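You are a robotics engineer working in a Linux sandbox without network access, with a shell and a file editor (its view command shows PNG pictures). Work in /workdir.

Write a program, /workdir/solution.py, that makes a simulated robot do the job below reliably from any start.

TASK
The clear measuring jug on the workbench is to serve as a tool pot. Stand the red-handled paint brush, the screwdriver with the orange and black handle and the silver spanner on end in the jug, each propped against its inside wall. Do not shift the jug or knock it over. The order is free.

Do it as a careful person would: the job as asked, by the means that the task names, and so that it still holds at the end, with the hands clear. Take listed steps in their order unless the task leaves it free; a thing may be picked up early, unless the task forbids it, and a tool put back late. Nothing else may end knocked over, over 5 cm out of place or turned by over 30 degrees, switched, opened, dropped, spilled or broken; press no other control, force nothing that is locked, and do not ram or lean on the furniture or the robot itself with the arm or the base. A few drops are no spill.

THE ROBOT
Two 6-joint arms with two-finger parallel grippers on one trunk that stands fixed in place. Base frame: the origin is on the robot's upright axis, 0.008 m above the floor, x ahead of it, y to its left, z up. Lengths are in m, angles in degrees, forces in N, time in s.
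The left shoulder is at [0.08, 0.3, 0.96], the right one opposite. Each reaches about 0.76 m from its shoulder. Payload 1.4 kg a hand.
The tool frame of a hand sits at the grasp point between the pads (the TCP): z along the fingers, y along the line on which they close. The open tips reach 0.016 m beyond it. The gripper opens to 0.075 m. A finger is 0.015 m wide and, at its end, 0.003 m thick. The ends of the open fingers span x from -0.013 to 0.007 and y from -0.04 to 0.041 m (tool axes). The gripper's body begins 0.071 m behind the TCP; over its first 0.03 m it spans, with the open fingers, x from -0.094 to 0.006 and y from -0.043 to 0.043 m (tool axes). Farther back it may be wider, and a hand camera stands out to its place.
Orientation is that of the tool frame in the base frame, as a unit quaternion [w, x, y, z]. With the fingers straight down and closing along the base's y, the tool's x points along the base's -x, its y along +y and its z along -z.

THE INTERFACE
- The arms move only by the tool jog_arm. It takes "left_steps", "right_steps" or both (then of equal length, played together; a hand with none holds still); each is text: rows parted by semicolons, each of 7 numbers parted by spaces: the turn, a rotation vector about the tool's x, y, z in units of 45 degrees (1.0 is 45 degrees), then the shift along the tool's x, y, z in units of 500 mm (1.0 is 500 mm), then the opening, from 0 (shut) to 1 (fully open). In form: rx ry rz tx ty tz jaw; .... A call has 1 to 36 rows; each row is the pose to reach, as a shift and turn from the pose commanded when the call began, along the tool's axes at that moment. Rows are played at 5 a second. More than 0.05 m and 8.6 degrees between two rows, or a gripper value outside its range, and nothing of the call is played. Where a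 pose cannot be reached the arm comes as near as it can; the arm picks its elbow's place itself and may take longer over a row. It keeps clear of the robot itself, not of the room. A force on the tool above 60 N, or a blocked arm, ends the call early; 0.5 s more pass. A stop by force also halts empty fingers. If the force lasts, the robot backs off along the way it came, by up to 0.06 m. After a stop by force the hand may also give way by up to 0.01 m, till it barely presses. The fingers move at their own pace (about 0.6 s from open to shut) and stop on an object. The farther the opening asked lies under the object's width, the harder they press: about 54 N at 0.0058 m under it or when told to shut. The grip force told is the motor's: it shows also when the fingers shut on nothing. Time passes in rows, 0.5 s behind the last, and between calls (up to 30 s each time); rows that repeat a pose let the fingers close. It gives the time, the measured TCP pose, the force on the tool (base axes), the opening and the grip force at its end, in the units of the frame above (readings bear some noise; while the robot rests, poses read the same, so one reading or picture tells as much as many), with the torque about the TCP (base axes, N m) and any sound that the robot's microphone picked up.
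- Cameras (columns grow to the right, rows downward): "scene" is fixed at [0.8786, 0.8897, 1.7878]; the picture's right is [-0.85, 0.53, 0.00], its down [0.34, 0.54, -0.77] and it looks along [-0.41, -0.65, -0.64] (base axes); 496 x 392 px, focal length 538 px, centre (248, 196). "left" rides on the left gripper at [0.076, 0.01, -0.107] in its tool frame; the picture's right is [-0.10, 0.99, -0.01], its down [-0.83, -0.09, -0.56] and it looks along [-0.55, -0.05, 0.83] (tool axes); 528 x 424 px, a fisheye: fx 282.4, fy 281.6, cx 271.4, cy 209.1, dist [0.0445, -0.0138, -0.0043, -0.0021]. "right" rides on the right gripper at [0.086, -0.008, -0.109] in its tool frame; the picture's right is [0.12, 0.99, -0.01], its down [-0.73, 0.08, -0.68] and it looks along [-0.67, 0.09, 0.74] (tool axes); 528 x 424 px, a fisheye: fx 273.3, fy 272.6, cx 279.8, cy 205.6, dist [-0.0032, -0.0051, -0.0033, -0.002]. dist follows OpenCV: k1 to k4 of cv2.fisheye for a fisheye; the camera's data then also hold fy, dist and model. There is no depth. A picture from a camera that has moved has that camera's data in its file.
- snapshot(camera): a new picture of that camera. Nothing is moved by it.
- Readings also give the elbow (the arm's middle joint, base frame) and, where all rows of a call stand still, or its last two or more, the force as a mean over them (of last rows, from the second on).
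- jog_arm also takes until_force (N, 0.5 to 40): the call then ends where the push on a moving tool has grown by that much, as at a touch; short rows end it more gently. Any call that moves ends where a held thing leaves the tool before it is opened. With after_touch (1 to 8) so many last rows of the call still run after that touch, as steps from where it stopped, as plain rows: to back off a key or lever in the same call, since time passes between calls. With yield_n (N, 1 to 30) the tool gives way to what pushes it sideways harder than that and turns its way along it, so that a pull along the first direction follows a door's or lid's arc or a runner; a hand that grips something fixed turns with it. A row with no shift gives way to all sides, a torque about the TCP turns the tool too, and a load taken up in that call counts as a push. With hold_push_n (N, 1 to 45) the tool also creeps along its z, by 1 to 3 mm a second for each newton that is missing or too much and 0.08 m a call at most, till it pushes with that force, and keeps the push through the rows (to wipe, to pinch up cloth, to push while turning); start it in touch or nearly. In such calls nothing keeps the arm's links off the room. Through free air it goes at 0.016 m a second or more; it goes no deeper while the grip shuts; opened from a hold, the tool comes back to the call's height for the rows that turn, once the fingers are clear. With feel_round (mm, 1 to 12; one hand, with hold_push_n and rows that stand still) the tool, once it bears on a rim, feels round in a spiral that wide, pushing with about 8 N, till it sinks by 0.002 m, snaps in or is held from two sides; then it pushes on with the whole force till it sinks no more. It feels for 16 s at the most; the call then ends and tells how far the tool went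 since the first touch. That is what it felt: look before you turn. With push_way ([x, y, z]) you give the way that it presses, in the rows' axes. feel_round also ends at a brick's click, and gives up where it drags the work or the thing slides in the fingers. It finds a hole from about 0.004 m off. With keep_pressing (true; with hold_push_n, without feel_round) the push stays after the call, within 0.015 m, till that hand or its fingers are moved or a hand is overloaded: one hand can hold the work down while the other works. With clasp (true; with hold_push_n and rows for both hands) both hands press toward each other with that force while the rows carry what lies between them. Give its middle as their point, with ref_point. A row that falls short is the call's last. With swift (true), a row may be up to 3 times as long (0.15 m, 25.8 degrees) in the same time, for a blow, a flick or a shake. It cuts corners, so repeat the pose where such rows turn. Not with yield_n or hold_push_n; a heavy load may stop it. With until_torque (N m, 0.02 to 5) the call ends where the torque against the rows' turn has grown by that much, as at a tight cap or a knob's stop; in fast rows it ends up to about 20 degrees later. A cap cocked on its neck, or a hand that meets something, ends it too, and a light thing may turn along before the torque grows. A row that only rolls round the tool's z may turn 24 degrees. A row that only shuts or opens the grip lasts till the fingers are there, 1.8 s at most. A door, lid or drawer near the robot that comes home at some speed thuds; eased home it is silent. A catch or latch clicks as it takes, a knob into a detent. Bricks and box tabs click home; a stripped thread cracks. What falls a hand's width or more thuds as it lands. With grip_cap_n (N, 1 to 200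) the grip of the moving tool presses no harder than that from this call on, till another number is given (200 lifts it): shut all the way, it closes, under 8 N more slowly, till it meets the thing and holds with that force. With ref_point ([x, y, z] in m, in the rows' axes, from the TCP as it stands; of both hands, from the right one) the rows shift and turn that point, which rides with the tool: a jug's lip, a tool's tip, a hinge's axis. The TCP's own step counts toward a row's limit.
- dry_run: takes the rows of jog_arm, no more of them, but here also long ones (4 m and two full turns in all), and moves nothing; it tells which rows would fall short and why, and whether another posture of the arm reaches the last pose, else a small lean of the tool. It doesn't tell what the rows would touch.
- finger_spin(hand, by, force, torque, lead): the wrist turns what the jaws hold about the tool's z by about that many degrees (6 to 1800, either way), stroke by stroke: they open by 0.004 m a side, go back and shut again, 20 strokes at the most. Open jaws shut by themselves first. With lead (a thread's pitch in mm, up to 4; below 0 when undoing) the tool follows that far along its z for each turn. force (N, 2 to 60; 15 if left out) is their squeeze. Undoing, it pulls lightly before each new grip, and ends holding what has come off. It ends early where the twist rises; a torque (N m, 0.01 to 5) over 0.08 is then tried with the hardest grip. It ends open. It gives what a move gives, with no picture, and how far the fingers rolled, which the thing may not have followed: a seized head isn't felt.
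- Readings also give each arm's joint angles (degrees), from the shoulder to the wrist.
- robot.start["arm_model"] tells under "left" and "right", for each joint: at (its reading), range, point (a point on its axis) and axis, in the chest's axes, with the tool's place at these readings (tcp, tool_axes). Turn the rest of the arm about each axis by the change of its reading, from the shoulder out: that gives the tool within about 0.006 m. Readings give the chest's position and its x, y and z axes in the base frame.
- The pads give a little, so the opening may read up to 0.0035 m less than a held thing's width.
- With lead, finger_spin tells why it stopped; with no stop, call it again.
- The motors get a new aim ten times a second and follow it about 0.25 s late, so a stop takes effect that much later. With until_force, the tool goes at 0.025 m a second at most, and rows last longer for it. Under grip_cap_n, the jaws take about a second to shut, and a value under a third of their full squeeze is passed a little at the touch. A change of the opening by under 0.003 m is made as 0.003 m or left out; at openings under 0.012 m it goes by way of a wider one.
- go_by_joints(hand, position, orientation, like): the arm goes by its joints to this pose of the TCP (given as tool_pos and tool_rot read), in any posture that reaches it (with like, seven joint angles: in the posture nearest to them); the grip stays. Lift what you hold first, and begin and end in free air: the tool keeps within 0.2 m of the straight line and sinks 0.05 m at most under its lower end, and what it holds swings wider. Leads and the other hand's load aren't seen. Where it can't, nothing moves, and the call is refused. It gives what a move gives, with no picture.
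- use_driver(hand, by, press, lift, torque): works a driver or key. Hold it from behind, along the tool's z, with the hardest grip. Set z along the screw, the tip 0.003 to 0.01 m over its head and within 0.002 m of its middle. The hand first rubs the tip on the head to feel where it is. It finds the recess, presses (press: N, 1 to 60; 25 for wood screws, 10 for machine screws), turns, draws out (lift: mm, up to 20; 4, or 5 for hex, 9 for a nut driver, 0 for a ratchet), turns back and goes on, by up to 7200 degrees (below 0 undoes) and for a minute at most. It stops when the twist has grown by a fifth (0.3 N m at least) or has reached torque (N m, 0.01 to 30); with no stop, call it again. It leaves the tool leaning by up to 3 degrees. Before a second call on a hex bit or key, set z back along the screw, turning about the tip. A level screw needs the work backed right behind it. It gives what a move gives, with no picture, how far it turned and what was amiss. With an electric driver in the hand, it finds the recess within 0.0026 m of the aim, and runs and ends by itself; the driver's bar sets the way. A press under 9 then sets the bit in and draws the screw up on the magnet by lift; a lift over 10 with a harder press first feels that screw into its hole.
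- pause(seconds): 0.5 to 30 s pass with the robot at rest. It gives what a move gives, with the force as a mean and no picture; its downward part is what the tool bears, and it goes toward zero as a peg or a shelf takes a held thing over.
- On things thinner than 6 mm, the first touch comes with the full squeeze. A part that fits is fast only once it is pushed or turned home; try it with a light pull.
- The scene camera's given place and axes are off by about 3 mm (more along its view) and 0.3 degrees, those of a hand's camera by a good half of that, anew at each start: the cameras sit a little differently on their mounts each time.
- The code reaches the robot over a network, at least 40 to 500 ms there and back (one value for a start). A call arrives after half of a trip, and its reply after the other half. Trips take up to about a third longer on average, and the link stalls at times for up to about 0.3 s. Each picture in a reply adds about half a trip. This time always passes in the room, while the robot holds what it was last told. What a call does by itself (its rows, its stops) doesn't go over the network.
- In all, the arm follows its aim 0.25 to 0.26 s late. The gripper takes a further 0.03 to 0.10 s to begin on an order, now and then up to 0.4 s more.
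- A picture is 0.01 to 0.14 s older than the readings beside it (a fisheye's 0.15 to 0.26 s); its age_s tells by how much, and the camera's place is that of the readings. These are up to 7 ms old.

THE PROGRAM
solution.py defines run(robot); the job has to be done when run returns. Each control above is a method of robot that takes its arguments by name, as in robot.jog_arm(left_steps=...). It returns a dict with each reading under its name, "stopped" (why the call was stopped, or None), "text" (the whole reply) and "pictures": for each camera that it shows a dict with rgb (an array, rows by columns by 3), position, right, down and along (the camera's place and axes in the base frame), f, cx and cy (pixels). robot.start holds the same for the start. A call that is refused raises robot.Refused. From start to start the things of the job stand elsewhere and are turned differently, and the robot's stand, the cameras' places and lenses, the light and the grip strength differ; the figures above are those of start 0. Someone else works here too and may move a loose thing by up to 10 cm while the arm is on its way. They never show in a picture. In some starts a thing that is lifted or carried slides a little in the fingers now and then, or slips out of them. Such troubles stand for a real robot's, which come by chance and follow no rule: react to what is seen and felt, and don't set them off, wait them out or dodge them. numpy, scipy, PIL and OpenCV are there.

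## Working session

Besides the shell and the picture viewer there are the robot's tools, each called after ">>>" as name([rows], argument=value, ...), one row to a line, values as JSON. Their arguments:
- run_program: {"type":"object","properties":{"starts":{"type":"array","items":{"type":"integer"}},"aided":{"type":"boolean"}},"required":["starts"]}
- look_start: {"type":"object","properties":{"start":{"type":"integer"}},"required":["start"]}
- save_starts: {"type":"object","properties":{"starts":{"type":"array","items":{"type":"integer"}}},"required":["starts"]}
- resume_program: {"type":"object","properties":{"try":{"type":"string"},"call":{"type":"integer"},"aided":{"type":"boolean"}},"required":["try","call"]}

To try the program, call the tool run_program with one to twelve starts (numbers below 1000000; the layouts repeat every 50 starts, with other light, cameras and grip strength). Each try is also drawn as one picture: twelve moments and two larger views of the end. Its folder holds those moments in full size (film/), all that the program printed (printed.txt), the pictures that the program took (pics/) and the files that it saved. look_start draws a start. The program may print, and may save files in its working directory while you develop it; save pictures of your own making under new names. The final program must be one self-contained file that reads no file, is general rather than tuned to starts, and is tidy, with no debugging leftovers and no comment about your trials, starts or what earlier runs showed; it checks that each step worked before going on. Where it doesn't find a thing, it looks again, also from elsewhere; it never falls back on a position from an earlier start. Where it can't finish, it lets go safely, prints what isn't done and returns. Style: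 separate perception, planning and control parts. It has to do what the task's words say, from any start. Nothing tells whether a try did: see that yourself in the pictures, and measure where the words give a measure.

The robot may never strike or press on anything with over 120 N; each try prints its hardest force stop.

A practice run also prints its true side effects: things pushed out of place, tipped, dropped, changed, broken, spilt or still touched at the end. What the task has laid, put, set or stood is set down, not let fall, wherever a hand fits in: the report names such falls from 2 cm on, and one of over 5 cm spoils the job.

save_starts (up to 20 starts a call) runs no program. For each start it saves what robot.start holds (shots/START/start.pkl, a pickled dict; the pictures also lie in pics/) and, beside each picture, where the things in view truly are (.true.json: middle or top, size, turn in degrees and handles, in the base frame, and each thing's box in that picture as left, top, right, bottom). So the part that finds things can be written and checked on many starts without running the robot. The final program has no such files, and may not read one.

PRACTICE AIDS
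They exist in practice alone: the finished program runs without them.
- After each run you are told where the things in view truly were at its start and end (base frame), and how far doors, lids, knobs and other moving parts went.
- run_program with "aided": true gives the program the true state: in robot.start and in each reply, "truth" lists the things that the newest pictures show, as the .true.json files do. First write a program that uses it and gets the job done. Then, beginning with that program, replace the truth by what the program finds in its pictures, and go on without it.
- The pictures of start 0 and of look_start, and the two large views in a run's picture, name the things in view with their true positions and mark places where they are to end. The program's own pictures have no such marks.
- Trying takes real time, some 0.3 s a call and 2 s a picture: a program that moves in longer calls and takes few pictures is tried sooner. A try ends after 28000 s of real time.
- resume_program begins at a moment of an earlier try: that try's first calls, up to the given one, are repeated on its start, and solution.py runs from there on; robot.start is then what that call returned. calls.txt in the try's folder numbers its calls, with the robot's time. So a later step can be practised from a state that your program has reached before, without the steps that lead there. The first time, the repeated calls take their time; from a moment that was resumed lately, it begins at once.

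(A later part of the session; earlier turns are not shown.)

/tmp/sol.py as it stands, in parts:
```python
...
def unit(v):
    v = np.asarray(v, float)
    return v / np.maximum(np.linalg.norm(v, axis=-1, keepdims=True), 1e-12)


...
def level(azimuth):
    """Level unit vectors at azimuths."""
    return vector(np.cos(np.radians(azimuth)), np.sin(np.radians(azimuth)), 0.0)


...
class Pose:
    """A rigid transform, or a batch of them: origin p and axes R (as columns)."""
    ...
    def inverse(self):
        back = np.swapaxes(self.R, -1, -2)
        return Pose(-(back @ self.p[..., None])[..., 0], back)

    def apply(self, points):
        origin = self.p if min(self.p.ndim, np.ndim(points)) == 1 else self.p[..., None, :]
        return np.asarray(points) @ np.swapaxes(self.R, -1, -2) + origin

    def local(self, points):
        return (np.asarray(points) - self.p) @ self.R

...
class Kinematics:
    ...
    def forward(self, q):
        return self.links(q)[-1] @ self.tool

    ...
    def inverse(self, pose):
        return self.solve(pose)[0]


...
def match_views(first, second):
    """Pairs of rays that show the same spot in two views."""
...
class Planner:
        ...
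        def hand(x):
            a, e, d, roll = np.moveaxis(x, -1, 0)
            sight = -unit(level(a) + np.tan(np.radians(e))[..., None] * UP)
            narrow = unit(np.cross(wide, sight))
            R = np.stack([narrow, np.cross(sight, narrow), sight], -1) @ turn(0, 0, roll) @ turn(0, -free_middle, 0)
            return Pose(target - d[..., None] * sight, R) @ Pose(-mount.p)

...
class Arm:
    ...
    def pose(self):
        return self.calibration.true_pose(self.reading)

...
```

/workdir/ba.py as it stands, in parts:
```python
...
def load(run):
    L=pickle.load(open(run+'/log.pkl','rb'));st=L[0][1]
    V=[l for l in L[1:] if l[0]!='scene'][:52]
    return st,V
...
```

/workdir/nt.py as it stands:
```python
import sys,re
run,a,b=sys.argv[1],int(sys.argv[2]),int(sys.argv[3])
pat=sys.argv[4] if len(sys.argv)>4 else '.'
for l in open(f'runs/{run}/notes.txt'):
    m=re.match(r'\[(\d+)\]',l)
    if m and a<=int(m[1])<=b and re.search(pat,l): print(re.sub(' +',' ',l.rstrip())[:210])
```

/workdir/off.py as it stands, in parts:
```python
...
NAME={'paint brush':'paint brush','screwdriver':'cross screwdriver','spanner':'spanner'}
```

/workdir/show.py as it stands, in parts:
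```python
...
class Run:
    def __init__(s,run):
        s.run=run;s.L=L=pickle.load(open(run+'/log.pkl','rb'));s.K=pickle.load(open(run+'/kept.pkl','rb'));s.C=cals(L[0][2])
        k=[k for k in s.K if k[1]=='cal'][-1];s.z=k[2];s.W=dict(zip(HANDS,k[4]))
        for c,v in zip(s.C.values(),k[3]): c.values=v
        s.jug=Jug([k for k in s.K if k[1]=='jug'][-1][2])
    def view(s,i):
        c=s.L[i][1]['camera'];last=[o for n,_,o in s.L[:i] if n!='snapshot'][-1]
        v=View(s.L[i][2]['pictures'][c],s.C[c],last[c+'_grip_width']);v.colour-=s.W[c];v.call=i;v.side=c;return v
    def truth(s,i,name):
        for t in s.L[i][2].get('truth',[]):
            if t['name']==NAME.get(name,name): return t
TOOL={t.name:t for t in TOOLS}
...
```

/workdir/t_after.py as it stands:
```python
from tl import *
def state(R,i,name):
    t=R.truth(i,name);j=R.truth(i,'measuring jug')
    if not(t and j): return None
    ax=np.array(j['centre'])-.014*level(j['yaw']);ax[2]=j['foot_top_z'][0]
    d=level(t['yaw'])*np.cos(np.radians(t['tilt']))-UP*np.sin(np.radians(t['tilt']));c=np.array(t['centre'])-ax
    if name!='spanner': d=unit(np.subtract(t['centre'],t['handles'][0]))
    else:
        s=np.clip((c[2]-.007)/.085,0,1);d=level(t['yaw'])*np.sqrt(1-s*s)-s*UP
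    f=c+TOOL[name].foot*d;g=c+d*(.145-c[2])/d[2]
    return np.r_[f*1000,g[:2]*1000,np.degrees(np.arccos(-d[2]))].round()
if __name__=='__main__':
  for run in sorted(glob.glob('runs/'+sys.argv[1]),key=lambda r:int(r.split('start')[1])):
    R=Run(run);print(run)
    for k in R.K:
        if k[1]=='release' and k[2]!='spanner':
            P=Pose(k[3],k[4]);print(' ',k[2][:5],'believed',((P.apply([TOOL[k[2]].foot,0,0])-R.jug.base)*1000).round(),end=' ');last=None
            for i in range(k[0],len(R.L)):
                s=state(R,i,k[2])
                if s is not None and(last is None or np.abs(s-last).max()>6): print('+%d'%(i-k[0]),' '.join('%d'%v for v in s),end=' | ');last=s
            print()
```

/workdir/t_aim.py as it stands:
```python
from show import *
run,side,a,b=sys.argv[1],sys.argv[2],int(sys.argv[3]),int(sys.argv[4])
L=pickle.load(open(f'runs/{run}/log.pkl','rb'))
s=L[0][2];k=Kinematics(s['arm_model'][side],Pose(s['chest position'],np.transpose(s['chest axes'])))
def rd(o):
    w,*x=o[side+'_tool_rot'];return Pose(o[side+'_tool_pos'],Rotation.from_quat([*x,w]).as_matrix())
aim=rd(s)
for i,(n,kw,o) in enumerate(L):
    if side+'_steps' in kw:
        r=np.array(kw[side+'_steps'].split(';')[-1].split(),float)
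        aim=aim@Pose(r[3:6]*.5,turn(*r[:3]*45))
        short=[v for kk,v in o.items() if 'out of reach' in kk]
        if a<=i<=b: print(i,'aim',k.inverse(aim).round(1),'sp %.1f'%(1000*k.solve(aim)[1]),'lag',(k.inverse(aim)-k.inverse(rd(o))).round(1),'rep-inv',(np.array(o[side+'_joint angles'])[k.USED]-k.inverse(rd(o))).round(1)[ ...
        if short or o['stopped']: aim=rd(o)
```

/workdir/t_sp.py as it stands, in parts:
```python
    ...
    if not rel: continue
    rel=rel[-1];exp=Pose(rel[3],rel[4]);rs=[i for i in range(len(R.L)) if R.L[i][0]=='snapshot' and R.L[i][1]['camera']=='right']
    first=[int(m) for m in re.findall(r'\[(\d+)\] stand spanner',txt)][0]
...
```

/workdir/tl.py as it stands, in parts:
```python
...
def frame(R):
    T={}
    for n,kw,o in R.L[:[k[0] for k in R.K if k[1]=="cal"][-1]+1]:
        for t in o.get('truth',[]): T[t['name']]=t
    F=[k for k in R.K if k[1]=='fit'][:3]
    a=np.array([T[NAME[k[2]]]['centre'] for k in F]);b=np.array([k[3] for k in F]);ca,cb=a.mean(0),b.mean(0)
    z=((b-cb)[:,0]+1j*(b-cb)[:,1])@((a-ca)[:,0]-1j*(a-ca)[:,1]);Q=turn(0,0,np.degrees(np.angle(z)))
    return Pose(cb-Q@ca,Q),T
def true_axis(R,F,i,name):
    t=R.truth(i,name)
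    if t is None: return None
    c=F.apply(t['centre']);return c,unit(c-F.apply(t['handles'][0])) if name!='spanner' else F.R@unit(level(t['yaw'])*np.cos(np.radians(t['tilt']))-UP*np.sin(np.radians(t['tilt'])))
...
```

```bash
cd /workdir && mv nt.py notes.py; rm -rf __pycache__/nt.*; python t_aim.py 012_start19 left 140 200
```

```text
153 aim [-12.9  52.6  39.   83.9  84.5  40.5] sp 12.5 lag [-0.2  1.  -1.   1.4 -0.5  0.2] rep-inv [-0.   0.  -0.1] 
155 aim [-12.3  60.9  32.2  82.4  84.5  40.4] sp 6.7 lag [-0.   1.2 -1.4  0.7 -0.2  0.1] rep-inv [ 0.2 -0.3  0.2] 
157 aim [-12.   62.9  30.3  82.2  84.5  40.4] sp 5.4 lag [ 0.1  1.3 -1.3  0.6 -0.2 -0. ] rep-inv [ 0.1 -0.3  0.2] 
158 aim [-11.8  70.4  16.9  88.7  84.3  40.4] sp 0.2 lag [-0.   2.4 -3.4  7.1 -0.2 -0.1] rep-inv [ 0.6 -1.1  0.6] 
159 aim [-11.9  71.7  14.7  94.3  84.3  40.3] sp 0.0 lag [  0.    6.8 -13.8  12.3  -0.3  -0. ] rep-inv [ 0.2 -0.4  0.3] 
160 aim [-11.9  66.8  23.6  90.3  84.2  40.4] sp 1.9 lag [ 0.1  2.1 -5.2  7.9 -0.5 -0. ] rep-inv [ 0.  -0.1  0. ] 
161 aim [-11.8  70.5  15.1  94.8  84.1  40.4] sp 0.0 lag [  0.1   5.8 -13.8  12.5  -0.6   0. ] rep-inv [ 0.  -0.1  0. ]  shoulder); short by 0.007 m and 0.0 degrees)
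162 aim [-12.   64.   31.2  80.6  84.6  40.4] sp 6.0 lag [ 0.1  1.3 -2.  -1.5 -0.2 -0. ] rep-inv [ 0.2 -0.4  0.2] 
163 aim [-12.   63.8  32.5  79.7  84.6  40.4] sp 6.9 lag [ 0.2  1.6 -2.  -2.  -0.2  0. ] rep-inv [-0.   0.   0.1] 
164 aim [-12.   63.5  33.7  78.8  84.6  40.4] sp 7.8 lag [ 0.3  2.2 -2.4 -1.9 -0.2  0. ] rep-inv [ 0.1 -0.2  0.1] 
165 aim [-12.   63.3  34.7  77.9  84.6  40.4] sp 8.6 lag [ 0.3  2.2 -1.9 -2.4 -0.2  0. ] rep-inv [ 0.1 -0.2  0.1] 
166 aim [-12.   63.6  33.3  79.1  84.6  40.4] sp 7.5 lag [ 0.3  2.5 -3.2 -1.4 -0.2  0. ] rep-inv [ 0.1 -0.1  0.1] 
168 aim [-12.   63.6  33.3  79.1  84.6  40.4] sp 7.5 lag [ 0.1  2.6 -3.4 -2.4  0.2  0. ] rep-inv [ 0.2 -0.3  0.1] 
169 aim [-12.4  52.5  39.   87.7  84.4  40.1] sp 12.5 lag [-0.3 -7.5  2.9  5.3  0.  -0.2] rep-inv [ 0.  -0.2  0.2]  shoulder); short by 0.007 m and 1.0 degrees)
171 aim [-12.4  51.3  38.7  88.6  84.5  40. ] sp 12.2 lag [-0.2 -7.7  2.   5.8  0.  -0.3] rep-inv [-0.1  0.2 -0.2]  shoulder); short by 0.008 m and 0.0 degrees)
172 aim [-17.3  27.9  82.8  62.   76.7 102.7] sp 91.0 lag [-0.2  0.1  2.3 -7.1 -0.9  0.2] rep-inv [ 0.  -0.1  0.1] 
173 aim [-17.3  30.2  90.6  52.   76.7 102.7] sp 111.6 lag [-0.2  2.2  0.9 -7.  -1.   0.2] rep-inv [-0.1  0.2 -0.1] 
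174 aim [-17.5  32.1  91.6  45.8  75.9 102.9] sp 114.5 lag [-0.1  3.3 -0.4 -6.5 -0.7  0.1] rep-inv [-0.1  0.  -0. ] 
175 aim [-17.4  33.4  90.6  45.2  76.  102.8] sp 111.7 lag [-0.   3.  -1.1 -6.6 -0.6  0. ] rep-inv [-0.  -0.   0.1] 
176 aim [-17.3  33.3  89.8  45.   76.1 102.8] sp 109.6 lag [-0.1  3.  -1.1 -6.5 -0.5 -0.2] rep-inv [ 0.1 -0.2  0.2] 
177 aim [-17.3  33.7  90.4  44.1  76.1 102.8] sp 111.2 lag [ 0.   3.  -0.3 -6.6 -0.5 -0.1] rep-inv [-0.   0.1 -0.1] 
178 aim [-17.3  33.9  90.8  43.5  76.1 102.8] sp 112.2 lag [-0.   3.2 -0.5 -6.2 -0.6 -0.1] rep-inv [-0.  0. -0.] 
179 aim [-17.3  34.2  91.1  42.9  76.1 102.8] sp 113.1 lag [ 0.1  3.4 -1.  -5.8 -0.5 -0. ] rep-inv [ 0.1 -0.2  0.2] 
180 aim [-17.3  34.4  91.4  42.3  76.1 102.8] sp 114.1 lag [-0.1  3.6 -0.5 -6.2 -0.5 -0.2] rep-inv [-0.  -0.   0.1] 
181 aim [-17.3  34.7  91.8  41.8  76.1 102.8] sp 115.0 lag [-0.   3.9 -0.4 -6.3 -0.3 -0.1] rep-inv [ 0.  -0.1  0.1] 
182 aim [-17.3  34.3  91.3  42.5  76.1 102.8] sp 113.8 lag [-0.1  3.6 -0.8 -5.6 -0.3 -0.1] rep-inv [ 0.1 -0.1  0.1] 
183 aim [-17.3  34.3  91.3  42.5  76.1 102.8] sp 113.8 lag [-0.2  3.5 -0.6 -5.8 -0.3 -0.1] rep-inv [-0.   0.1 -0.2] 
184 aim [-17.2  27.8  82.5  60.8  76.4 102.8] sp 90.2 lag [-0.1  0.5  1.5 -6.2  0.1 -0.1] rep-inv [ 0.1 -0.2  0.1] 
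186 aim [-19.4  27.4  83.7  62.1  76.6 100.7] sp 93.1 lag [ 0.1 -0.   2.9 -7.3  0.2 -0. ] rep-inv [-0.1  0.1 -0.1] 
188 aim [ 0.6 33.  43.7 79.  88.6 -0.3] sp 17.5 lag [  2.5  -3.    5.8  -3.8   2.5 -13.2] rep-inv [ 0.3 -0.6  0.3]  shoulder); short by 0.009 m and 7.0 degrees)
190 aim [ 1.  18.4 63.9 79.8 88.8 -0.2] sp 48.6 lag [ 0.3 -1.5  2.7 -5.4  0.9  0.2] rep-inv [ 0.1 -0.1  0.1] 
193 aim [-17.7  24.8  87.6  58.6  76.4 110. ] sp 103.6 lag [-18.2   4.9  26.3 -26.9 -11.6 108.6] rep-inv [-0.  -0.1  0. ]  shoulder); short by 0.005 m and 3.0 degrees)
195 aim [-12.8  24.1  78.5  68.6  81.3  58.7] sp 80.2 lag [ 0.2  1.5 -1.3 -1.8 -0.9  0.5] rep-inv [ 0.1 -0.1  0.1] 
196 aim [-17.9  25.9  95.1  49.8  76.4 110.9] sp 124.8 lag [ 0.6  1.8 -1.4 -2.3 -1.1  0.9] rep-inv [-0.1  0.1 -0.1] 
198 aim [-18.4  27.8  94.5  48.8  76.4 110. ] sp 122.7 lag [ 0.6  2.1 -2.1 -1.6 -1.1  0.3] rep-inv [-0.1  0.1  0. ] 
199 aim [-17.9  29.7  92.9  47.1  75.4 110.3] sp 118.3 lag [ 0.8  2.2 -3.1 -1.5 -0.9  0.4] rep-inv [ 0. -0.  0.] 
200 aim [-17.6  30.1  91.8  47.   75.5 110.4] sp 115.1 lag [ 0.8  2.2 -3.1 -1.5 -0.8  0.2] rep-inv [-0.1  0.  -0.1] 
```

```bash
cd /workdir && cat > t_sight.py <<'E'
from tl import *
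for run in sorted(glob.glob('runs/'+sys.argv[1]),key=lambda r:int(r.split('start')[1])):
    R=Run(run)
    if 'truth' not in R.L[0][2]: continue
    F,T=frame(R);out=[]
    calls=[int(re.match(r'\[(\d+)',l)[1]) for l in open(run+'/notes.txt') if '] sight' in l or '] find' in l]
    for k in R.K:
        if k[1]=='fit' and k[0] in calls:
            t=R.truth(k[0],k[2]) or (T[NAME[k[2]]] if len(k[6])>10 else None)
            if t: e=1000*Pose(k[3],k[4]).local(F.apply(t['centre']));out.append('%d%s(%.0f,%.0f,%.0f)'%(k[0],k[2][:2],*e))
    print(run[5:],' '.join(out))
E
python t_sight.py '012_*'; python show.py 012_start19 '[154,156,167,197]' .5
```

```text
012_start2 48sc(3,2,0) 48pa(3,-0,0) 48sp(-1,-1,0) 52sc(4,1,0) 54sc(4,1,0) 63sc(4,1,0) 79sc(1,3,0) 81sc(0,3,0) 93sc(2,2,0) 132pa(86,6,0) 136pa(1,1,0) 139pa(5,1,0) 141pa(5,1,0) 152pa(5,1,0) 158pa(2,0,0) 162pa(1,1,0) 165pa(5,0,0) 167pa(5,0,0) 175pa(6,1,0) 191pa(4,1,0) 193pa(3,0,0) 204pa(1,1,0) 241sp(-1,0,0) 243sp(1,0,0) 253sp(1,0,0)
012_start3 48sc(0,0,0) 48pa(3,1,0) 48sp(3,-2,-1) 52sc(-2,-1,0) 54sc(-2,-1,0) 62sc(-2,-2,0) 81sc(1,-2,0) 85sc(1,-0,0) 88sc(3,-0,0) 90sc(4,0,0) 99sc(2,0,0) 140pa(5,0,0) 154pa(3,2,0) 157pa(3,1,0) 159pa(2,0,0) 168pa(2,0,0) 183pa(3,-1,0) 185pa(4,1,0) 195pa(3,0,0) 236sp(3,-2,-1) 238sp(2,-2,-1) 246sp(3,-2,-1) 265sp(6,1,-1) 267sp(6,1,-1) 275sp(6,1,-1)
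012_start5 48sc(2,-0,0) 48pa(3,0,0) 48sp(-1,1,-1) 52sc(-63,-6,0) 56sc(3,-0,0) 59sc(2,-3,0) 61sc(2,-3,0) 70sc(3,-4,0) 86sc(4,5,0) 88sc(4,5,0) 97sc(4,5,0) 132pa(6,3,0) 134pa(4,3,0) 145pa(4,4,0) 182sp(2,1,-1) 184sp(1,3,-1) 195sp(1,3,-1) 213sp(1,-1,-1) 215sp(-1,-1,-1) 225sp(-0,-2,-1)
012_start14 48sc(1,-1,0) 48pa(5,1,0) 48sp(3,1,-1) 52sc(4,2,0) 54sc(4,3,0) 64sc(4,4,0) 101pa(11,-1,0) 103pa(14,-3,0) 111pa(16,-4,0) 145sp(-0,3,-1) 147sp(0,4,-1) 155sp(-1,4,-1) 171sp(-1,-3,-1) 173sp(-2,-4,-1) 184sp(-3,-4,-1)
012_start19 48sc(0,1,0) 48pa(3,-0,0) 48sp(2,2,-1) 52sc(2,3,0) 54sc(3,4,0) 65sc(3,4,0) 104pa(3,1,0) 106pa(4,2,0) 116pa(3,2,0) 154sp(5,-5,-1) 156sp(7,-10,-1) 167sp(4,-9,-1) 187sp(3,8,-1) 191sp(1,1,-1) 194sp(3,2,-1) 197sp(4,-4,-1) 208sp(2,-3,-1)
012_start27 48sc(-1,1,0) 48pa(3,-1,0) 48sp(2,1,-1) 52sc(-7,5,0) 54sc(-8,5,0) 64sc(-6,3,0) 81sc(2,8,0) 85sc(-3,5,0) 88sc(2,8,0) 90sc(3,7,0) 100sc(3,4,0) 136pa(5,5,0) 140pa(-1,8,0) 143pa(5,13,0) 145pa(5,16,0) 156pa(3,17,0) 178pa(3,-3,0) 182pa(-1,7,0) 185pa(3,13,0) 187pa(2,16,0) 198pa(2,14,0) 234sp(3,-4,-1) 236sp(2,-10,-1) 244sp(1,-13,-1) 261sp(6,-2,-1) 263sp(7,-6,-1) 272sp(5,-5,-1)
012_start33 48sc(3,-0,0) 48pa(4,0,0) 48sp(2,-1,0) 52sc(3,4,0) 54sc(3,4,0) 63sc(2,5,0) 102pa(6,-2,0) 104pa(6,-3,0) 113pa(6,-4,0) 132pa(6,4,0) 134pa(6,5,0) 144pa(6,5,0) 179sp(1,2,0) 181sp(5,3,0) 193sp(7,3,0)
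012_start35 48sc(2,-2,-0) 48pa(3,1,-0) 48sp(0,-1,-0) 52sc(-26,16,-7) 56sc(1,-3,-7) 59sc(4,-2,-7) 61sc(4,-1,-7) 69sc(4,-1,-7) 107pa(2,-1,-0) 109pa(1,-1,-0) 121pa(2,-1,-0) 140pa(5,1,-0) 142pa(5,1,-0) 153pa(4,1,-0) 191sp(1,-2,-0) 193sp(3,-2,-0) 203sp(4,-2,-0) 219sp(0,-3,-0) 221sp(-0,-3,-0) 233sp(-1,-4,-0)
```

View /workdir/pics/a.png

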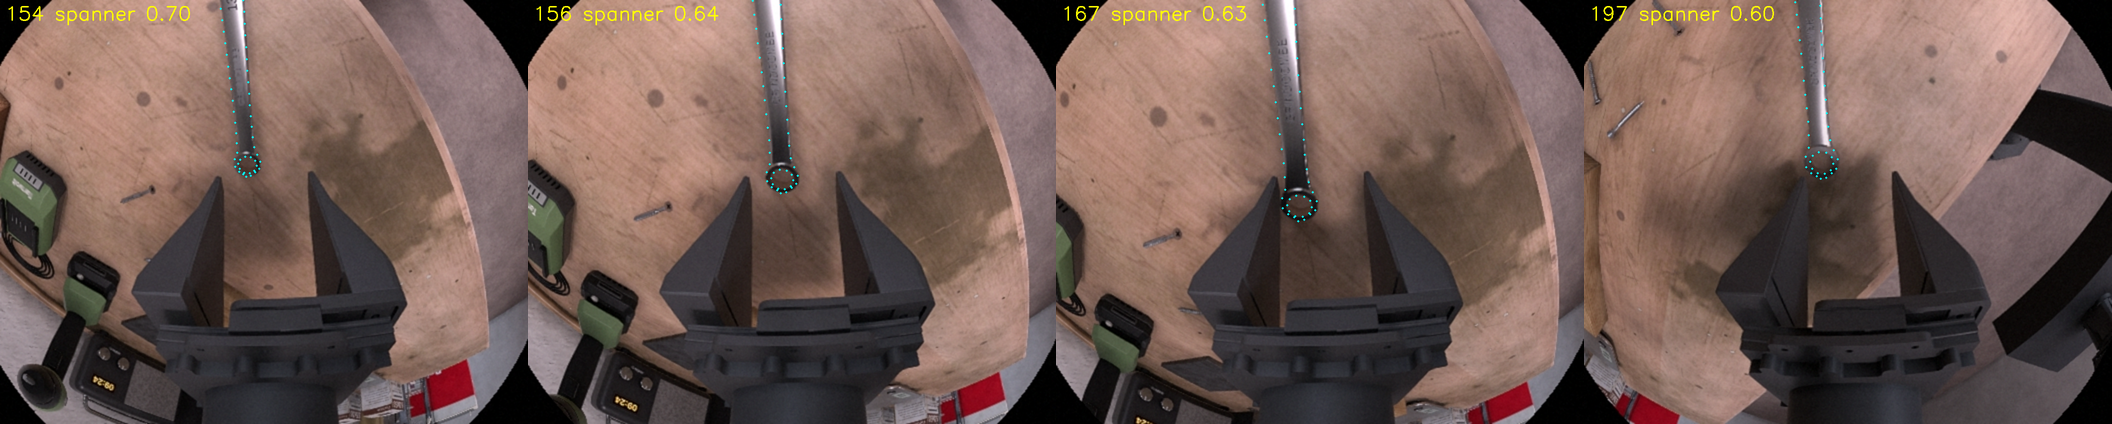

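```bash
cd /workdir && python notes.py 012_start27 0 330 'held|calibrate|jug moved|stand ' ; cat > t_herr.py <<'E'
from tl import *
for run in sorted(glob.glob('runs/'+sys.argv[1]),key=lambda r:int(r.split('start')[1])):
    R=Run(run)
    if 'truth' not in R.L[0][2] or len(R.K)<5: continue
    F,T=frame(R);out=[]
    calls=[int(re.match(r'\[(\d+)',l)[1]) for l in open(run+'/notes.txt') if '] held' in l]
    j=T['measuring jug'];jb=F.apply(np.array(j['centre'])-.014*level(j['yaw']))
    for k in R.K:
        if k[1]=='fit' and k[0] in calls:
            t=R.truth(k[0],k[2])
            if t: e=1000*(k[3]-F.apply(t['centre']));out.append('%s(%.0f,%.0f,%.0f)'%(k[2][:2],*e))
    print(run[5:],'jug',(1000*(R.jug.base-jb))[:2].round(),' '.join(out))
    if len(sys.argv)>2: print([c.values.round(1) for c in R.C.values()])
E
python t_herr.py '012_*' v
```

```text
[48] calibrate 5056 1289 1203
[50] jug moved [-3.1 1.2 0. ] 0.6
[79] jug moved [-3.1 1.1 0. ] 0.58
[86] jug moved [-3.4 0.8 0. ] 0.57
[103] jug moved [-2.7 -0.1 0. ] 0.57
[103] stand screwdriver [ -0.004 -0. -0.005 0.015 -0.053 -0.034 -0.447 -152.736] [0. 0. 0. 0. 0. 0. 0.] [0. 0. 0. 0. 0. 0. 0. 0.]
[105] jug moved [-2.8 0.1 0. ] 0.52
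[106] held screwdriver [ 0.2 0.9 -0.3 -2.9 0.1 -0.2 1.9] 0.69 [0.3854]
[109] jug moved [-3. 1.2 0. ] 0.53
[110] held screwdriver [ 0.2 0.3 -0.3 -0.1 -0.4 -2. 3.4] 0.64 [0.3557]
[114] jug moved [-3.5 0.5 0. ] 0.44
[115] held screwdriver [-0.2 0.2 0.4 -0.3 -0.1 -1.6 2.4] 0.55 [0.3453]
[117] jug moved [-3.5 0.4 0. ] 0.44
[118] held screwdriver [-0.2 -0.1 0.2 0.3 0. 0. 1.9] 0.5 [0.3403]
[134] jug moved [-2.5 1. 0. ] 0.52
[141] jug moved [-3.1 1.3 0. ] 0.56
[176] jug moved [-2. 1.2 0. ] 0.55
[183] jug moved [-3. 1.3 0. ] 0.55
[201] jug moved [-3. 1.5 0. ] 0.56
[201] stand paint brush [ -0.005 -0.017 -0.008 -0.026 -0.189 -0.084 -109.34 -107.289] [0. 0.08 0. 0. 0. 0. 0. ] [0.11 0.1 0.12 0. 0.01 0.01 0. 0. ]
[204] jug moved [-3. 1.5 0. ] 0.53
[205] held paint brush [ 1.3 1.2 1.6 -0.7 -0.2 -1.1 3. ] 0.77 [0.4061]
[208] jug moved [-3. 1.5 0. ] 0.52
[209] held paint brush [-0.1 0.1 0. 0.1 -0.1 -0.8 3.5] 0.79 [0.4275]
[212] jug moved [-2.9 1.5 0. ] 0.53
[213] held paint brush [ 0. 0. 0.1 0. -0. -0.1 2.2] 0.77 [0.4254]
[217] jug moved [-3. 1.5 0. ] 0.46
[218] held paint brush [-0.5 -0. 0.1 1. -0.1 -0.6 2.7] 0.7 [0.3987]
[232] jug moved [ 1.1 -2. 0. ] 0.59
[259] jug moved [ 2.7 -0.9 0. ] 0.5
[275] jug moved [ 1.2 -1.5 0. ] 0.56
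[275] stand spanner [ -0.008 0.018 -0.012 0.025 -0.147 -0.045 113.985 114.076] [0. 0. 0. 0. 0.12 0. 0. ] [0. 0. 0.06 0. 0.01 0. 0. 0. ]
[277] jug moved [ 0.7 -3.2 0. ] 0.46
[278] held spanner [ 1.9 -0.3 3.2 -5.2 -0. 0.9 2.5] 0.36 [0.1806]
[278] stand spanner [ -0.006 0.017 -0.013 0.025 -0.184 -0.034 113.877 116.336] [0. 0. 0. 0. 0.07 0. 0. ] [0. 0.01 0.05 0. 0.01 0. 0. 0. ]
[280] jug moved [ 2.6 -0.7 0. ] 0.45
[281] held spanner [-0.8 -0.1 0.9 0. 0.2 0.1 0.9] 0.32 [0.1529]
[286] jug moved [ 2.7 -0.5 0. ] 0.44
[287] held spanner [-0.1 0.1 0. 1.5 -0. -2.3 4.8] 0.35 [0.1652]
[293] jug moved [ 1.3 -1. 0. ] 0.42
[294] held spanner [-1.6 1.3 1.8 -0.3 0.3 0.4 -0.4] 0.35 [0.1782]
[296] jug moved [ 0.7 -1.1 0. ] 0.44
[297] held spanner [ 6.4 -0.2 -1.2 0.8 -0.3 1.3 0.6] 0.32 [0.1571]
012_start2 jug [-1.  0.] sc(3,6,2) sc(4,4,2) sc(3,5,3) sc(4,5,3) sc(3,5,2) pa(-1,-2,4) pa(0,-2,4) pa(1,-1,3) pa(1,-0,3) sp(1,-2,-0) sp(2,0,-0) sp(3,0,-1) sp(2,-1,-1)
[array([-0. ,  0.1,  0. ,  2.2,  0.6, -1.6,  0.2, -0.1,  0. , -2.7, -0.8, -0.4, -0.2]), array([ 0.2, -0.1, -0.3,  1.9, -0.8,  2.4, -0. , -0.1,  0. ,  0.6, -0.5, -1.5, -0.3])]
012_start3 jug [-0.  4.] sc(3,5,2) sc(4,4,3) sc(4,3,2) sc(3,3,2) pa(2,3,4) pa(1,2,4) pa(-0,1,5) pa(-2,2,4) sp(1,0,2) sp(3,2,2) sp(1,4,2) sp(-0,7,6)
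[array([-1. ,  0.4, -0.3, -1.9, -2.4,  0.9,  0.1, -0.1,  0. ,  1.5, -0.1, -1.5, -0.1]), array([ 0.6,  0.5, -0.1, -2.9,  2.1, -4.6, -0.1, -0.1, -0. , -0.7,  0.7,  0.6, -0.3])]
012_start5 jug [3. 1.] sc(7,5,2) sc(6,5,3) sc(6,4,4) sc(8,5,2) pa(3,-1,4) pa(3,-2,4) pa(5,-1,5) pa(6,-0,5) sp(7,-0,-0) sp(9,-1,1) sp(7,-1,1) sp(5,-0,-1)
[array([ 0.6, -0. , -0.5,  1.4, -0.3,  2.9,  0.1,  0. ,  0. , -0.5, -1.4, -1.1,  0.2]), array([-0.3,  0.2, -0.7,  2.5,  0.6, -2.9, -0.1,  0. , -0. ,  0.9,  1. ,  0.2, -0.2])]
012_start14 jug [ 1. -2.] sc(6,0,-0) sc(6,2,1) sc(6,2,1) sc(7,3,2) pa(5,-1,3) pa(6,-1,3) pa(6,0,3) pa(6,1,2) sp(3,-4,-4) sp(4,-3,-1) sp(4,-3,-0) sp(5,-2,-1)
[array([ 0.6,  0.2, -1. ,  1.4, -1.6,  6.3,  0.3, -0.1, -0.1, -2.5,  0.7, -0.6, -0.2]), array([-0.6,  0.2, -0.6,  3.5,  1.4, -1.8,  0.1,  0.1, -0. ,  0.7, -0.1, -1.4, -0.2])]
012_start19 jug [1. 3.] sc(4,5,2) sc(3,4,4) sc(3,4,4) sc(3,6,3) pa(0,5,5) pa(1,3,5) pa(-0,4,4) pa(1,3,3) sp(2,0,0) sp(4,2,1) sp(0,5,1) sp(3,3,1)
[array([-0.1,  0.2, -0.7,  4.7,  1.6,  0.2,  0.1, -0.1,  0.1,  0.6, -2.1, -2.2, -0.2]), array([ 0.6, -0. , -0.2,  2.5, -0.5, -2.3,  0. , -0.1, -0. , -0.2,  0.7, -0.1, -0.3])]
012_start27 jug [4. 1.] sc(9,5,3) sc(10,6,4) sc(7,7,4) sc(6,6,2) pa(7,5,5) pa(8,5,4) pa(5,4,5) pa(2,4,4) sp(4,-1,3) sp(6,-2,3) sp(6,2,3) sp(8,-0,4) sp(7,2,1)
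[array([ 0.8,  0.5, -0.8,  3.5,  0.8, -2.5,  0.2, -0.1,  0. ,  1.5, -0.8, -1.5, -0.1]), array([-0.7,  0.3,  0.3,  3.9, -0.3, -1. ,  0.1,  0.1, -0. , -0.6,  0.7, -1.3, -0.1])]
012_start33 jug [ 1. -1.] sc(6,1,2) sc(6,0,2) sc(6,1,3) sc(6,1,3) sc(5,1,2) pa(2,-1,4) pa(4,-2,3) pa(5,-1,4) pa(3,1,3) sp(4,-4,-2) sp(5,-1,1) sp(5,-1,-0) sp(4,-1,-1)
[array([ 0.1, -0.1, -0.4,  2.2, -0.7, -1. , -0.2,  0.1, -0. , -1.6,  0.6, -1.4,  0.1]), array([ 0.5, -0.3, -0.2,  2.5,  1.2, -0.6, -0. , -0.2,  0. ,  1.4, -1.3, -1.6, -0.3])]
012_start35 jug [ 1. -1.] sc(-1,0,-0) sc(-1,-2,2) sc(-1,-3,2) sc(-1,-3,1) pa(4,1,3) pa(5,1,3) pa(3,0,3) pa(3,0,2) sp(6,-4,0) sp(5,-4,1) sp(6,-2,-0) sp(4,-2,-1)
[array([ 1.4,  0.3, -1.1, -1.9, -0.4,  0.6,  0. , -0.2,  0. , -0.8, -0.5,  0.2, -0.3]), array([-1.2,  0.1, -0.5,  1.5,  0.9, -1.4, -0.1,  0.2, -0. ,  0.2,  0.9, -0.2, -0.1])]
```

```bash
cd /workdir && python notes.py 012_start27 116 131; python t_aim.py 012_start27 left 104 130; python t_aim.py 012_start27 right 104 130;  cat t_fin.py; cat > t_tr.py <<'E'
from tl import *
R=Run('runs/'+sys.argv[1]);F,T=frame(R);name=sys.argv[2]
j=T['measuring jug'];jb=F.apply(np.array(j['centre'])-.014*level(j['yaw']));jb[2]=R.z
for i in range(int(sys.argv[3]),int(sys.argv[4])):
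    a=true_axis(R,F,i,name)
    if a: c,d=a;t=TOOL[name];print(i,'foot',(1000*(c+t.foot*d-jb)).round(),'hold',(1000*(c+t.hold*d-jb)).round())
E
python t_tr.py 012_start27 screwdriver 116 134
```

```text
[116] right 13 [0.6147 0.012 1.0556] lag [ 1.8 1.5 -1.1] F [2.1, 0.0, 1.4] w 0.0323
[117] jug [(array([ 0.619, -0.005]), 0.44), (array([ 0.658, -0.027]), 0.13), (array([ 0.742, -0.144]), 0.11), (array([ 0.694, -0.112]), 0.12), (array([ 0.619, -0.005]), 0.44)]
[117] jug moved [-3.5 0.4 0. ] 0.44
[118] held screwdriver [-0.2 -0.1 0.2 0.3 0. 0. 1.9] 0.5 [0.3403]
[119] right 11 [ 0.6618 -0.0075 1.0386] lag [ 1.8 -0. -0.5] F [-9.5, -4.2, -3.2] w 0.0323
[120] right 2 [ 0.6633 -0.0073 1.0385] lag [ 1.9 -0.2 -2.4] F [-3.1, -1.9, -1.1] w 0.0323
[121] right 2 [ 0.6644 -0.0064 1.0293] lag [ 0.8 -1.4 4.8] F [-1.7, -1.4, 0.0] w 0.0323
[122] right 2 [ 0.6634 -0.0078 1.0307] lag [ 0.9 -1. 9.3] F [2.5, 0.9, -0.3] w 0.0323
[123] right 2 [ 0.663 -0.0074 1.0299] lag [ 1.1 -1.2 14.7] F [4.7, 3.1, 0.9] w 0.0323
[124] right 1 [ 0.6632 -0.0073 1.0299] lag [ 1. -1.3 9.6] F [7.0, 4.7, 2.3] w 0.0323
[125] right 1 [ 0.6637 -0.0066 1.03 ] lag [ 0.6 -1.9 6.3] F [8.3, 4.5, 2.8] w 0.0323
[126] right 1 [ 0.6635 -0.0066 1.0299] lag [ 0.8 -1.9 3.3] F [9.6, 4.2, 4.4] w 0.0323
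[127] right 1 [ 0.6643 -0.0061 1.0298] lag [ 0.1 -2.4 0.3] F [8.4, 3.7, 4.0] w 0.0323
[128] right 1 [ 0.6621 -0.0079 1.0318] lag [ 2.2 -0.6 2.6] F [-13.2, -5.2, -4.8] w 0.0323
[128] touch [3.7 3.8 3.7 3.6] off [-4. 1.1 -4. ]
[129] right 3 [ 0.6632 -0.0074 1.0382] lag [ 1.4 -1. -4. ] F [-6.5, -2.9, -2.6] w 0.0521
[130] right 12 [ 0.6096 -0.0373 1.0822] lag [-0.3 -2.7 8.5] F [6.0, 3.1, 3.0] w 0.0521
[130] route [0. 0. 0. 0. 0. 0. 0. 0. 0. 0. 0. 0.] (array([0.0537]), array([0.]))
[131] right 12 [ 0.5243 -0.1653 1.0925] lag [-1.6 -1.6 4.7] F [-1.8, 1.2, -1.7] w 0.0036
104 aim [30.2 33.  42.6 17.3 92.6  1.7] sp 16.3 lag [ 0.1  0.5 -0.3 -0.9 -0.1 -0.1] rep-inv [-0.1  0.   0. ] 
107 aim [30.5 35.6 40.3 20.8 93.   1. ] sp 13.7 lag [ 0.2 -0.8 -0.8 -0.5  0.2 -0.4] rep-inv [ 0.2 -0.5  0.4] 
108 aim [30.7 34.9 39.6 20.4 93.1  0.7] sp 13.1 lag [ 0.1 -0.9 -0.  -1.   0.1 -0.1] rep-inv [ 0.  -0.1  0. ] 
111 aim [31.4 33.2 58.4  7.4 94.3 -0.5] sp 38.6 lag [ 0.4 -1.2 -0.2 -1.   0.5 -0.1] rep-inv [ 0.1 -0.3  0.1] 
112 aim [31.7 32.2 58.3  6.6 94.7 -0.6] sp 38.4 lag [ 0.4 -1.2 -0.2 -1.4  0.6 -0.1] rep-inv [ 0.1 -0.2  0.1] 
113 aim [31.7 32.  58.2  6.1 94.9 -0.6] sp 38.4 lag [ 0.2 -1.1 -0.2 -1.   0.1  0. ] rep-inv [ 0.1 -0.1  0.1] 
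116 aim [31.6 34.1 70.6 -3.1 95.3 -2.4] sp 62.2 lag [ 0.1  0.3  0.3 -1.4  0.1 -0.2] rep-inv [ 0.   0.  -0.2] 
119 aim [24.7 58.7 21.4 32.7 84.1  6. ] sp 1.1 lag [-0.1  1.4 -2.6  1.1 -0.2  0.4] rep-inv [ 0.4 -0.8  0.3] 
120 aim [24.6 59.1 21.2 32.4 83.9  6.4] sp 1.1 lag [-0.2  0.1  0.6 -0.8 -0.3  0.8] rep-inv [ 0.2 -0.2  0. ] 
121 aim [24.5 58.  23.9 30.7 83.8  6.7] sp 2.0 lag [-0.2 -0.4  0.2 -0.5 -0.   0.4] rep-inv [-0.1  0.1 -0.1] 
122 aim [24.5 57.4 24.  30.8 84.   6.5] sp 2.1 lag [-0.1 -0.7  0.3 -0.8 -0.1  0. ] rep-inv [ 0.1 -0.2  0.1] 
123 aim [24.5 57.1 24.1 30.5 84.   6.1] sp 2.1 lag [-0.2  0.2 -2.7  0.8 -0.1 -0.2] rep-inv [ 0.2 -0.3  0.2] 
124 aim [24.5 55.3 28.7 27.6 84.   6.1] sp 4.4 lag [-0.2 -0.2 -1.   0.  -0.2 -0.3] rep-inv [ 0.  -0.  -0.1] 
125 aim [24.5 54.5 30.9 26.2 84.   6.1] sp 5.8 lag [-0.2 -0.1 -0.7  0.3 -0.1 -0.3] rep-inv [ 0.  -0.1  0. ] 
126 aim [24.5 53.9 32.8 24.9 84.   6.1] sp 7.1 lag [-0.2  0.2 -1.   0.7  0.  -0.2] rep-inv [ 0.   0.  -0.1] 
127 aim [24.5 53.3 34.6 23.7 84.   6.1] sp 8.5 lag [-0.2 -0.2  0.1  0.3  0.  -0.4] rep-inv [-0.   0.1 -0.1] 
128 aim [24.5 54.1 32.2 25.3 84.   6.1] sp 6.7 lag [-0.1  0.5 -1.2  0.2  0.1  0. ] rep-inv [ 0.  -0.  -0.1] 
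129 aim [24.5 54.1 32.2 25.3 84.   6.1] sp 6.7 lag [-0.1  0.5 -0.2  0.1  0.2  0. ] rep-inv [ 0.1 -0.2  0.1] 
130 aim [23.7 33.8 55.  22.6 83.   5.6] sp 33.0 lag [-0.3 -0.9  0.4 -0.7 -0.4 -0.4] rep-inv [ 0.1 -0.3  0.2] 
# final state of each tool: foot (r, az), gate (r, az), lean; screwdriver also at release
from t_after import *
def fmt(s,name):
    if s is None: return '?'
    return 'f(%d,%d) g%d@%d L%d'%(s[0],s[1],np.hypot(s[3],s[4]),np.degrees(np.arctan2(s[4],s[3])),s[5])
for run in sorted(glob.glob('runs/'+sys.argv[1]),key=lambda r:int(r.split('start')[1])):
    R=Run(run);out=[]
    for k in R.K:
        if k[1]=='release':
            S=[s for s in (state(R,i,k[2]) for i in range(k[0],len(R.L))) if s is not None]
            if S: out.append(k[2][:2]+' '+('%s > %s > '%(fmt(S[0],k[2]),fmt(S[min(3,len(S)-1)],k[2])) if k[2]=='screwdriver' else 'L%d > '%S[0][5])+fmt(S[-1],k[2]))
    print(run[5:].replace('start',''),' | '.join(out))
116 foot [-14.  -5.  29.] hold [ -7.  17. 203.]
117 foot [-14.  -5.  29.] hold [ -7.  17. 203.]
118 foot [-14.  -5.  29.] hold [ -7.  17. 203.]
119 foot [-30.  -5.  17.] hold [ 23.   0. 184.]
120 foot [-29.  -8.  16.] hold [ 24.   1. 183.]
121 foot [-29.  -3.   7.] hold [ 26.   0. 174.]
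122 foot [-33.  -6.   9.] hold [ 26.  -1. 175.]
123 foot [-32.  -5.   8.] hold [ 27.   0. 174.]
124 foot [-29.  -3.   8.] hold [ 28.   0. 175.]
125 foot [-25.  -2.   8.] hold [ 29.   1. 175.]
126 foot [-24.  -2.   8.] hold [ 29.   1. 175.]
127 foot [-20.  -1.   7.] hold [ 30.   2. 176.]
128 foot [-26.  -5.  11.] hold [ 27.   0. 178.]
129 foot [-48.  -3.   8.] hold [ 52.  -3. 153.]
130 foot [-48.  -3.   8.] hold [ 52.  -3. 153.]
131 foot [-48.  -3.   8.] hold [ 52.  -3. 153.]
132 foot [-48.  -3.   8.] hold [ 52.  -3. 153.]
133 foot [-48.  -3.   8.] hold [ 52.  -3. 153.]
```

```bash
cd /workdir && cat > t_elbow.py <<'E'
from tl import *
import matplotlib; matplotlib.use('Agg'); import matplotlib.pyplot as plt
E
python t_elbow.py 2>&1 | tail -1; cat > t_elbow.py <<'E'
from tl import *
for run in sorted(glob.glob('runs/'+sys.argv[1]),key=lambda r:int(r.split('start')[1])):
    R=Run(run) if len(pickle.load(open(run+'/kept.pkl','rb')))>5 else None
    if not R or 'truth' not in R.L[0][2]: continue
    F,T=frame(R);out={'left':[],'right':[]}
    calls=[int(re.match(r'\[(\d+)',l)[1]) for l in open(run+'/notes.txt') if '] sight' in l]
    for k in R.K:
        if k[1]=='fit' and k[0] in calls and k[5]>.4:
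            t=R.truth(k[0],k[2])
            if t:
                side=R.L[k[0]][1]['camera'];C=R.C[side];o=[o for n,_,o in R.L[:k[0]] if n!='snapshot'][-1];q=np.array(o[side+'_joint angles'])[C.kinematics.USED]
                e=1000*(k[3]-F.apply(t['centre']));out[side].append((q[2],e@level(q[0]),q[3]))
    for s in out:
        if out[s] and min(out[s])[0]<50: print(run[5:].replace('start',''),s[0],R.C[s].values[1:4].round(1),' '.join('%d:%d'%a[:2] for a in sorted(out[s])))
E
python t_elbow.py '01[12]_*'
```

```text
ModuleNotFoundError: No module named 'matplotlib'
012_2 l [0.1 0.  2.2] 34:0 40:1 41:-1
012_2 r [-0.1 -0.3  1.9] 32:4 34:3 37:3 37:3 39:3 42:4 53:1 57:1 63:0 68:2 72:2 75:1 77:1 77:2 86:1
011_3 l [ 0.3 -0.4 -1.7] 37:0 47:0 52:0 56:-3 63:-2 66:-2
011_3 r [ 0.4 -0.3 -2.7] 35:0 37:2 40:0 40:1 40:1 40:1 41:0 42:0 43:1 44:1 46:1 50:0 52:1
012_3 l [ 0.4 -0.3 -1.9] 36:0 48:0 53:0 56:-3 62:-3 64:-3
012_3 r [ 0.5 -0.1 -2.9] 37:0 38:1 40:0 40:0 41:0 41:0 46:0 47:0 47:1 50:0 52:1 54:0 63:0
012_5 l [-0.  -0.5  1.4] 35:2 39:2 45:2 51:0 59:1 63:1
012_5 r [ 0.2 -0.7  2.5] 36:4 39:5 42:4 84:5 86:5 93:5 99:3 101:3 106:4
011_10 r [ 0.7 -0.3  5.1] 47:8 51:7 57:5 77:4 78:1 79:5 81:1 86:4 88:0 89:4 90:2 98:3
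011_13 r [-0.   0.1  1. ] 33:3 38:3 39:3 55:0 60:2 69:2
012_14 l [ 0.2 -1.   1.4] 33:3 40:2 41:3 60:3 69:4 72:4
012_14 r [ 0.2 -0.6  3.5] 31:14 34:12 39:9 110:2 114:3 121:4
012_19 l [ 0.2 -0.7  4.7] 33:11 36:10 40:6 61:-3 96:0 96:-1
011_21 l [ 0.2 -0.3  1.6] 36:2 38:1 38:0 39:0 42:1 46:0 53:1
011_21 r [ 0.2 -0.6 -1.4] 36:5 40:3 40:5 41:5 42:4 46:5 50:5 78:0 82:0 88:0
012_27 l [ 0.5 -0.8  3.5] 25:10 32:8 37:5 38:1 39:5 40:4
012_27 r [0.3 0.3 3.9] 32:16 32:15 33:15 36:13 37:12 38:13 45:9 45:8 51:7 54:6 54:6 64:4
012_33 l [-0.1 -0.4  2.2] 35:6 37:2 38:7
012_35 l [ 0.3 -1.1 -1.9] 44:2 54:3 57:4 58:2 67:2 69:3
012_35 r [ 0.1 -0.5  1.5] 47:1 53:1 59:1 67:-1 74:0 76:0 79:0 81:0 85:0
011_35 r [ 0.  -0.2  1.2] 45:2 46:2 48:2 49:1 51:2 58:1 66:1 69:1 78:1
011_39 r [ 0.3 -0.2 -0.3] 34:1 36:8 37:5 37:1 38:2 38:6 40:2 49:0 52:0 62:1
```

```bash
cd /workdir && cat > t_pnp.py <<'E'
from tl import *
from scipy.optimize import least_squares
R=Run('runs/'+sys.argv[1]);side=sys.argv[2]
sv=[R.view(i) for i in range(49) if R.L[i][0]=='snapshot']
C=R.C[side];k=C.kinematics
for i in range(int(sys.argv[3]),int(sys.argv[4])):
    if i>=len(R.L) or R.L[i][0]!='snapshot' or R.L[i][1]['camera']!=side: continue
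    v=R.view(i);A=[];P=[]
    for s in sv:
        if s.call==i: continue
        a,b=match_views(v,s)
        d=b@s.pose.R.T;ok=d[:,2]<-.3
        A.append(a[ok]);P.append((s.pose.p+d*((R.z-s.pose.p[2])/d[:,2:]))[ok])
    A=np.concatenate(A);P=np.concatenate(P)
    if len(A)<30: continue
    q=k.inverse(v.hand)
    def res(x): return (unit((k.forward(q+x)@C.mount).local(P))-A).ravel()*280
    x=np.zeros(6)
    for f in (10,3,1.2): x=least_squares(res,x,loss='cauchy',f_scale=f).x
    n=(np.linalg.norm(res(x).reshape(-1,3),axis=1)<2).sum();h=k.forward(q+x)
    print(i,n,'q',k.inverse(v.reading).round()[1:4],'dq',x.round(1),'dpitch %.1f'%x[1:4].sum(),'tcp r,z',(1000*np.array([(h.p-v.hand.p)@level(q[0]),(h.p-v.hand.p)[2]])).round(1))
E
python t_pnp.py 012_start27 right 0 200
```

```text
28 249 q [ 7. 77. 68.] dq [ 0.7 -0.4  0.3 -0.   1.1  0.8] dpitch -0.1 tcp r,z [-1.3  0.3]
30 284 q [27. 53. 68.] dq [-0.1 -0.9  1.5 -0.9 -0.3 -0. ] dpitch -0.2 tcp r,z [-1.6 -0.8]
32 109 q [ 9. 77. 74.] dq [-0.2  0.9 -1.4  0.8 -0.3 -0. ] dpitch 0.2 tcp r,z [2.6 1. ]
34 107 q [16. 71. 51.] dq [-0.5 -0.2  0.5 -0.7 -0.5  0.2] dpitch -0.4 tcp r,z [ 0.5 -0.3]
36 233 q [ 2. 88. 44.] dq [ 0.   1.1 -1.4  0.8  0.1 -0.2] dpitch 0.5 tcp r,z [ 3.4 -0.2]
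42 218 q [15. 63. 47.] dq [-0.1  0.5 -0.3 -0.4 -0.4 -0.3] dpitch -0.2 tcp r,z [ 3.1 -1.3]
44 239 q [15. 62. 78.] dq [-0.6  0.7 -1.3  0.8 -0.5 -0.1] dpitch 0.2 tcp r,z [0.7 1. ]
46 288 q [13. 67. 77.] dq [-0.   0.1 -0.3  0.2 -0.1 -0. ] dpitch 0.1 tcp r,z [-0.2  0.7]
48 190 q [-0. 85. 79.] dq [ 0.3  0.5 -1.   0.8  0.2  0.4] dpitch 0.3 tcp r,z [0.5 1.9]
52 78 q [48. 46. 79.] dq [-0.  -0.8  1.5 -0.1  0.1  0.1] dpitch 0.6 tcp r,z [-4.7  0.1]
54 28 q [50. 45. 77.] dq [-0.3 -0.3  0.1  1.4 -0.  -0.4] dpitch 1.2 tcp r,z [-5.9  2.3]
64 3 q [51. 55. 67.] dq [ -5.6  14.5 -26.5  26.4 -16.1 -24.1] dpitch 14.5 tcp r,z [-14.8   1.7]
81 57 q [49. 48. 79.] dq [ 0.6 -1.5  2.5 -0.7  0.5  0.4] dpitch 0.3 tcp r,z [-6.   0.6]
83 318 q [34. 43. 73.] dq [-0.1 -1.6  3.1 -1.4  0.   0.2] dpitch 0.0 tcp r,z [-3.7 -1.8]
85 293 q [24. 54. 80.] dq [-0.1 -0.2  0.4 -0.2  0.1  0.1] dpitch 0.0 tcp r,z [-0.6 -0.3]
88 44 q [47. 51. 77.] dq [ 0.6 -0.8  1.2 -0.1  0.4  0.1] dpitch 0.4 tcp r,z [-4.4  0.3]
90 42 q [47. 54. 74.] dq [ 1.  -1.2  1.8 -0.7  1.2  0.8] dpitch -0.1 tcp r,z [-4.1 -0.1]
100 7 q [48. 65. 63.] dq [-0.1  1.7 -2.5  2.  -1.2 -0.8] dpitch 1.2 tcp r,z [ 0.6 -0.3]
110 9 q [36. 40. 21.] dq [ 20.2  -7.6  41.1 -40.7  31.8   3. ] dpitch -7.2 tcp r,z [-26.5 -92.6]
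115 40 q [33. 58.  7.] dq [-0.2  0.9 -2.3  2.   0.2  0.1] dpitch 0.6 tcp r,z [1.1 1.1]
118 8 q [34. 70. -2.] dq [-2.2  0.1 -0.1  0.3 -3.   0.2] dpitch 0.3 tcp r,z [-0.4 -1.3]
132 239 q [18. 85. 22.] dq [ 0.7 -0.4  0.9 -0.9  0.9  0.3] dpitch -0.4 tcp r,z [-0.8 -2.4]
136 48 q [52. 39. 72.] dq [ 0.8 -4.2  7.7 -3.2  1.   0.6] dpitch 0.3 tcp r,z [-10.8  -1.1]
138 347 q [38. 41. 64.] dq [-0.3 -1.9  3.7 -1.4 -0.1 -0.1] dpitch 0.3 tcp r,z [-5.4 -2. ]
140 213 q [34. 42. 77.] dq [-0.2 -1.7  3.2 -1.4 -0.  -0.1] dpitch 0.1 tcp r,z [-3.8 -1.7]
143 37 q [53. 38. 71.] dq [ 0.7 -3.7  6.7 -2.4  0.8  0.2] dpitch 0.6 tcp r,z [-10.9  -0.4]
145 41 q [59. 33. 69.] dq [ 0.6 -6.2 11.8 -5.2  0.7  0.3] dpitch 0.4 tcp r,z [-14.1  -1.3]
156 19 q [64. 32. 67.] dq [ 0.6 -7.3 14.4 -6.9  0.8  0.6] dpitch 0.2 tcp r,z [-15.1  -2.5]
178 17 q [54. 38. 82.] dq [ 0.2 -5.4 10.2 -4.9  0.4  0. ] dpitch -0.1 tcp r,z [-12.3  -1.7]
180 346 q [38. 41. 67.] dq [-0.3 -2.2  4.1 -1.6 -0.2 -0. ] dpitch 0.3 tcp r,z [-6.  -1.8]
182 226 q [33. 43. 80.] dq [ 0.1 -1.6  2.8 -1.2  0.   0.1] dpitch 0.0 tcp r,z [-3.8 -1.1]
185 14 q [54. 37. 81.] dq [ 1.5 -5.6  8.7 -3.7  2.9  1.1] dpitch -0.5 tcp r,z [-12.6   3.1]
```

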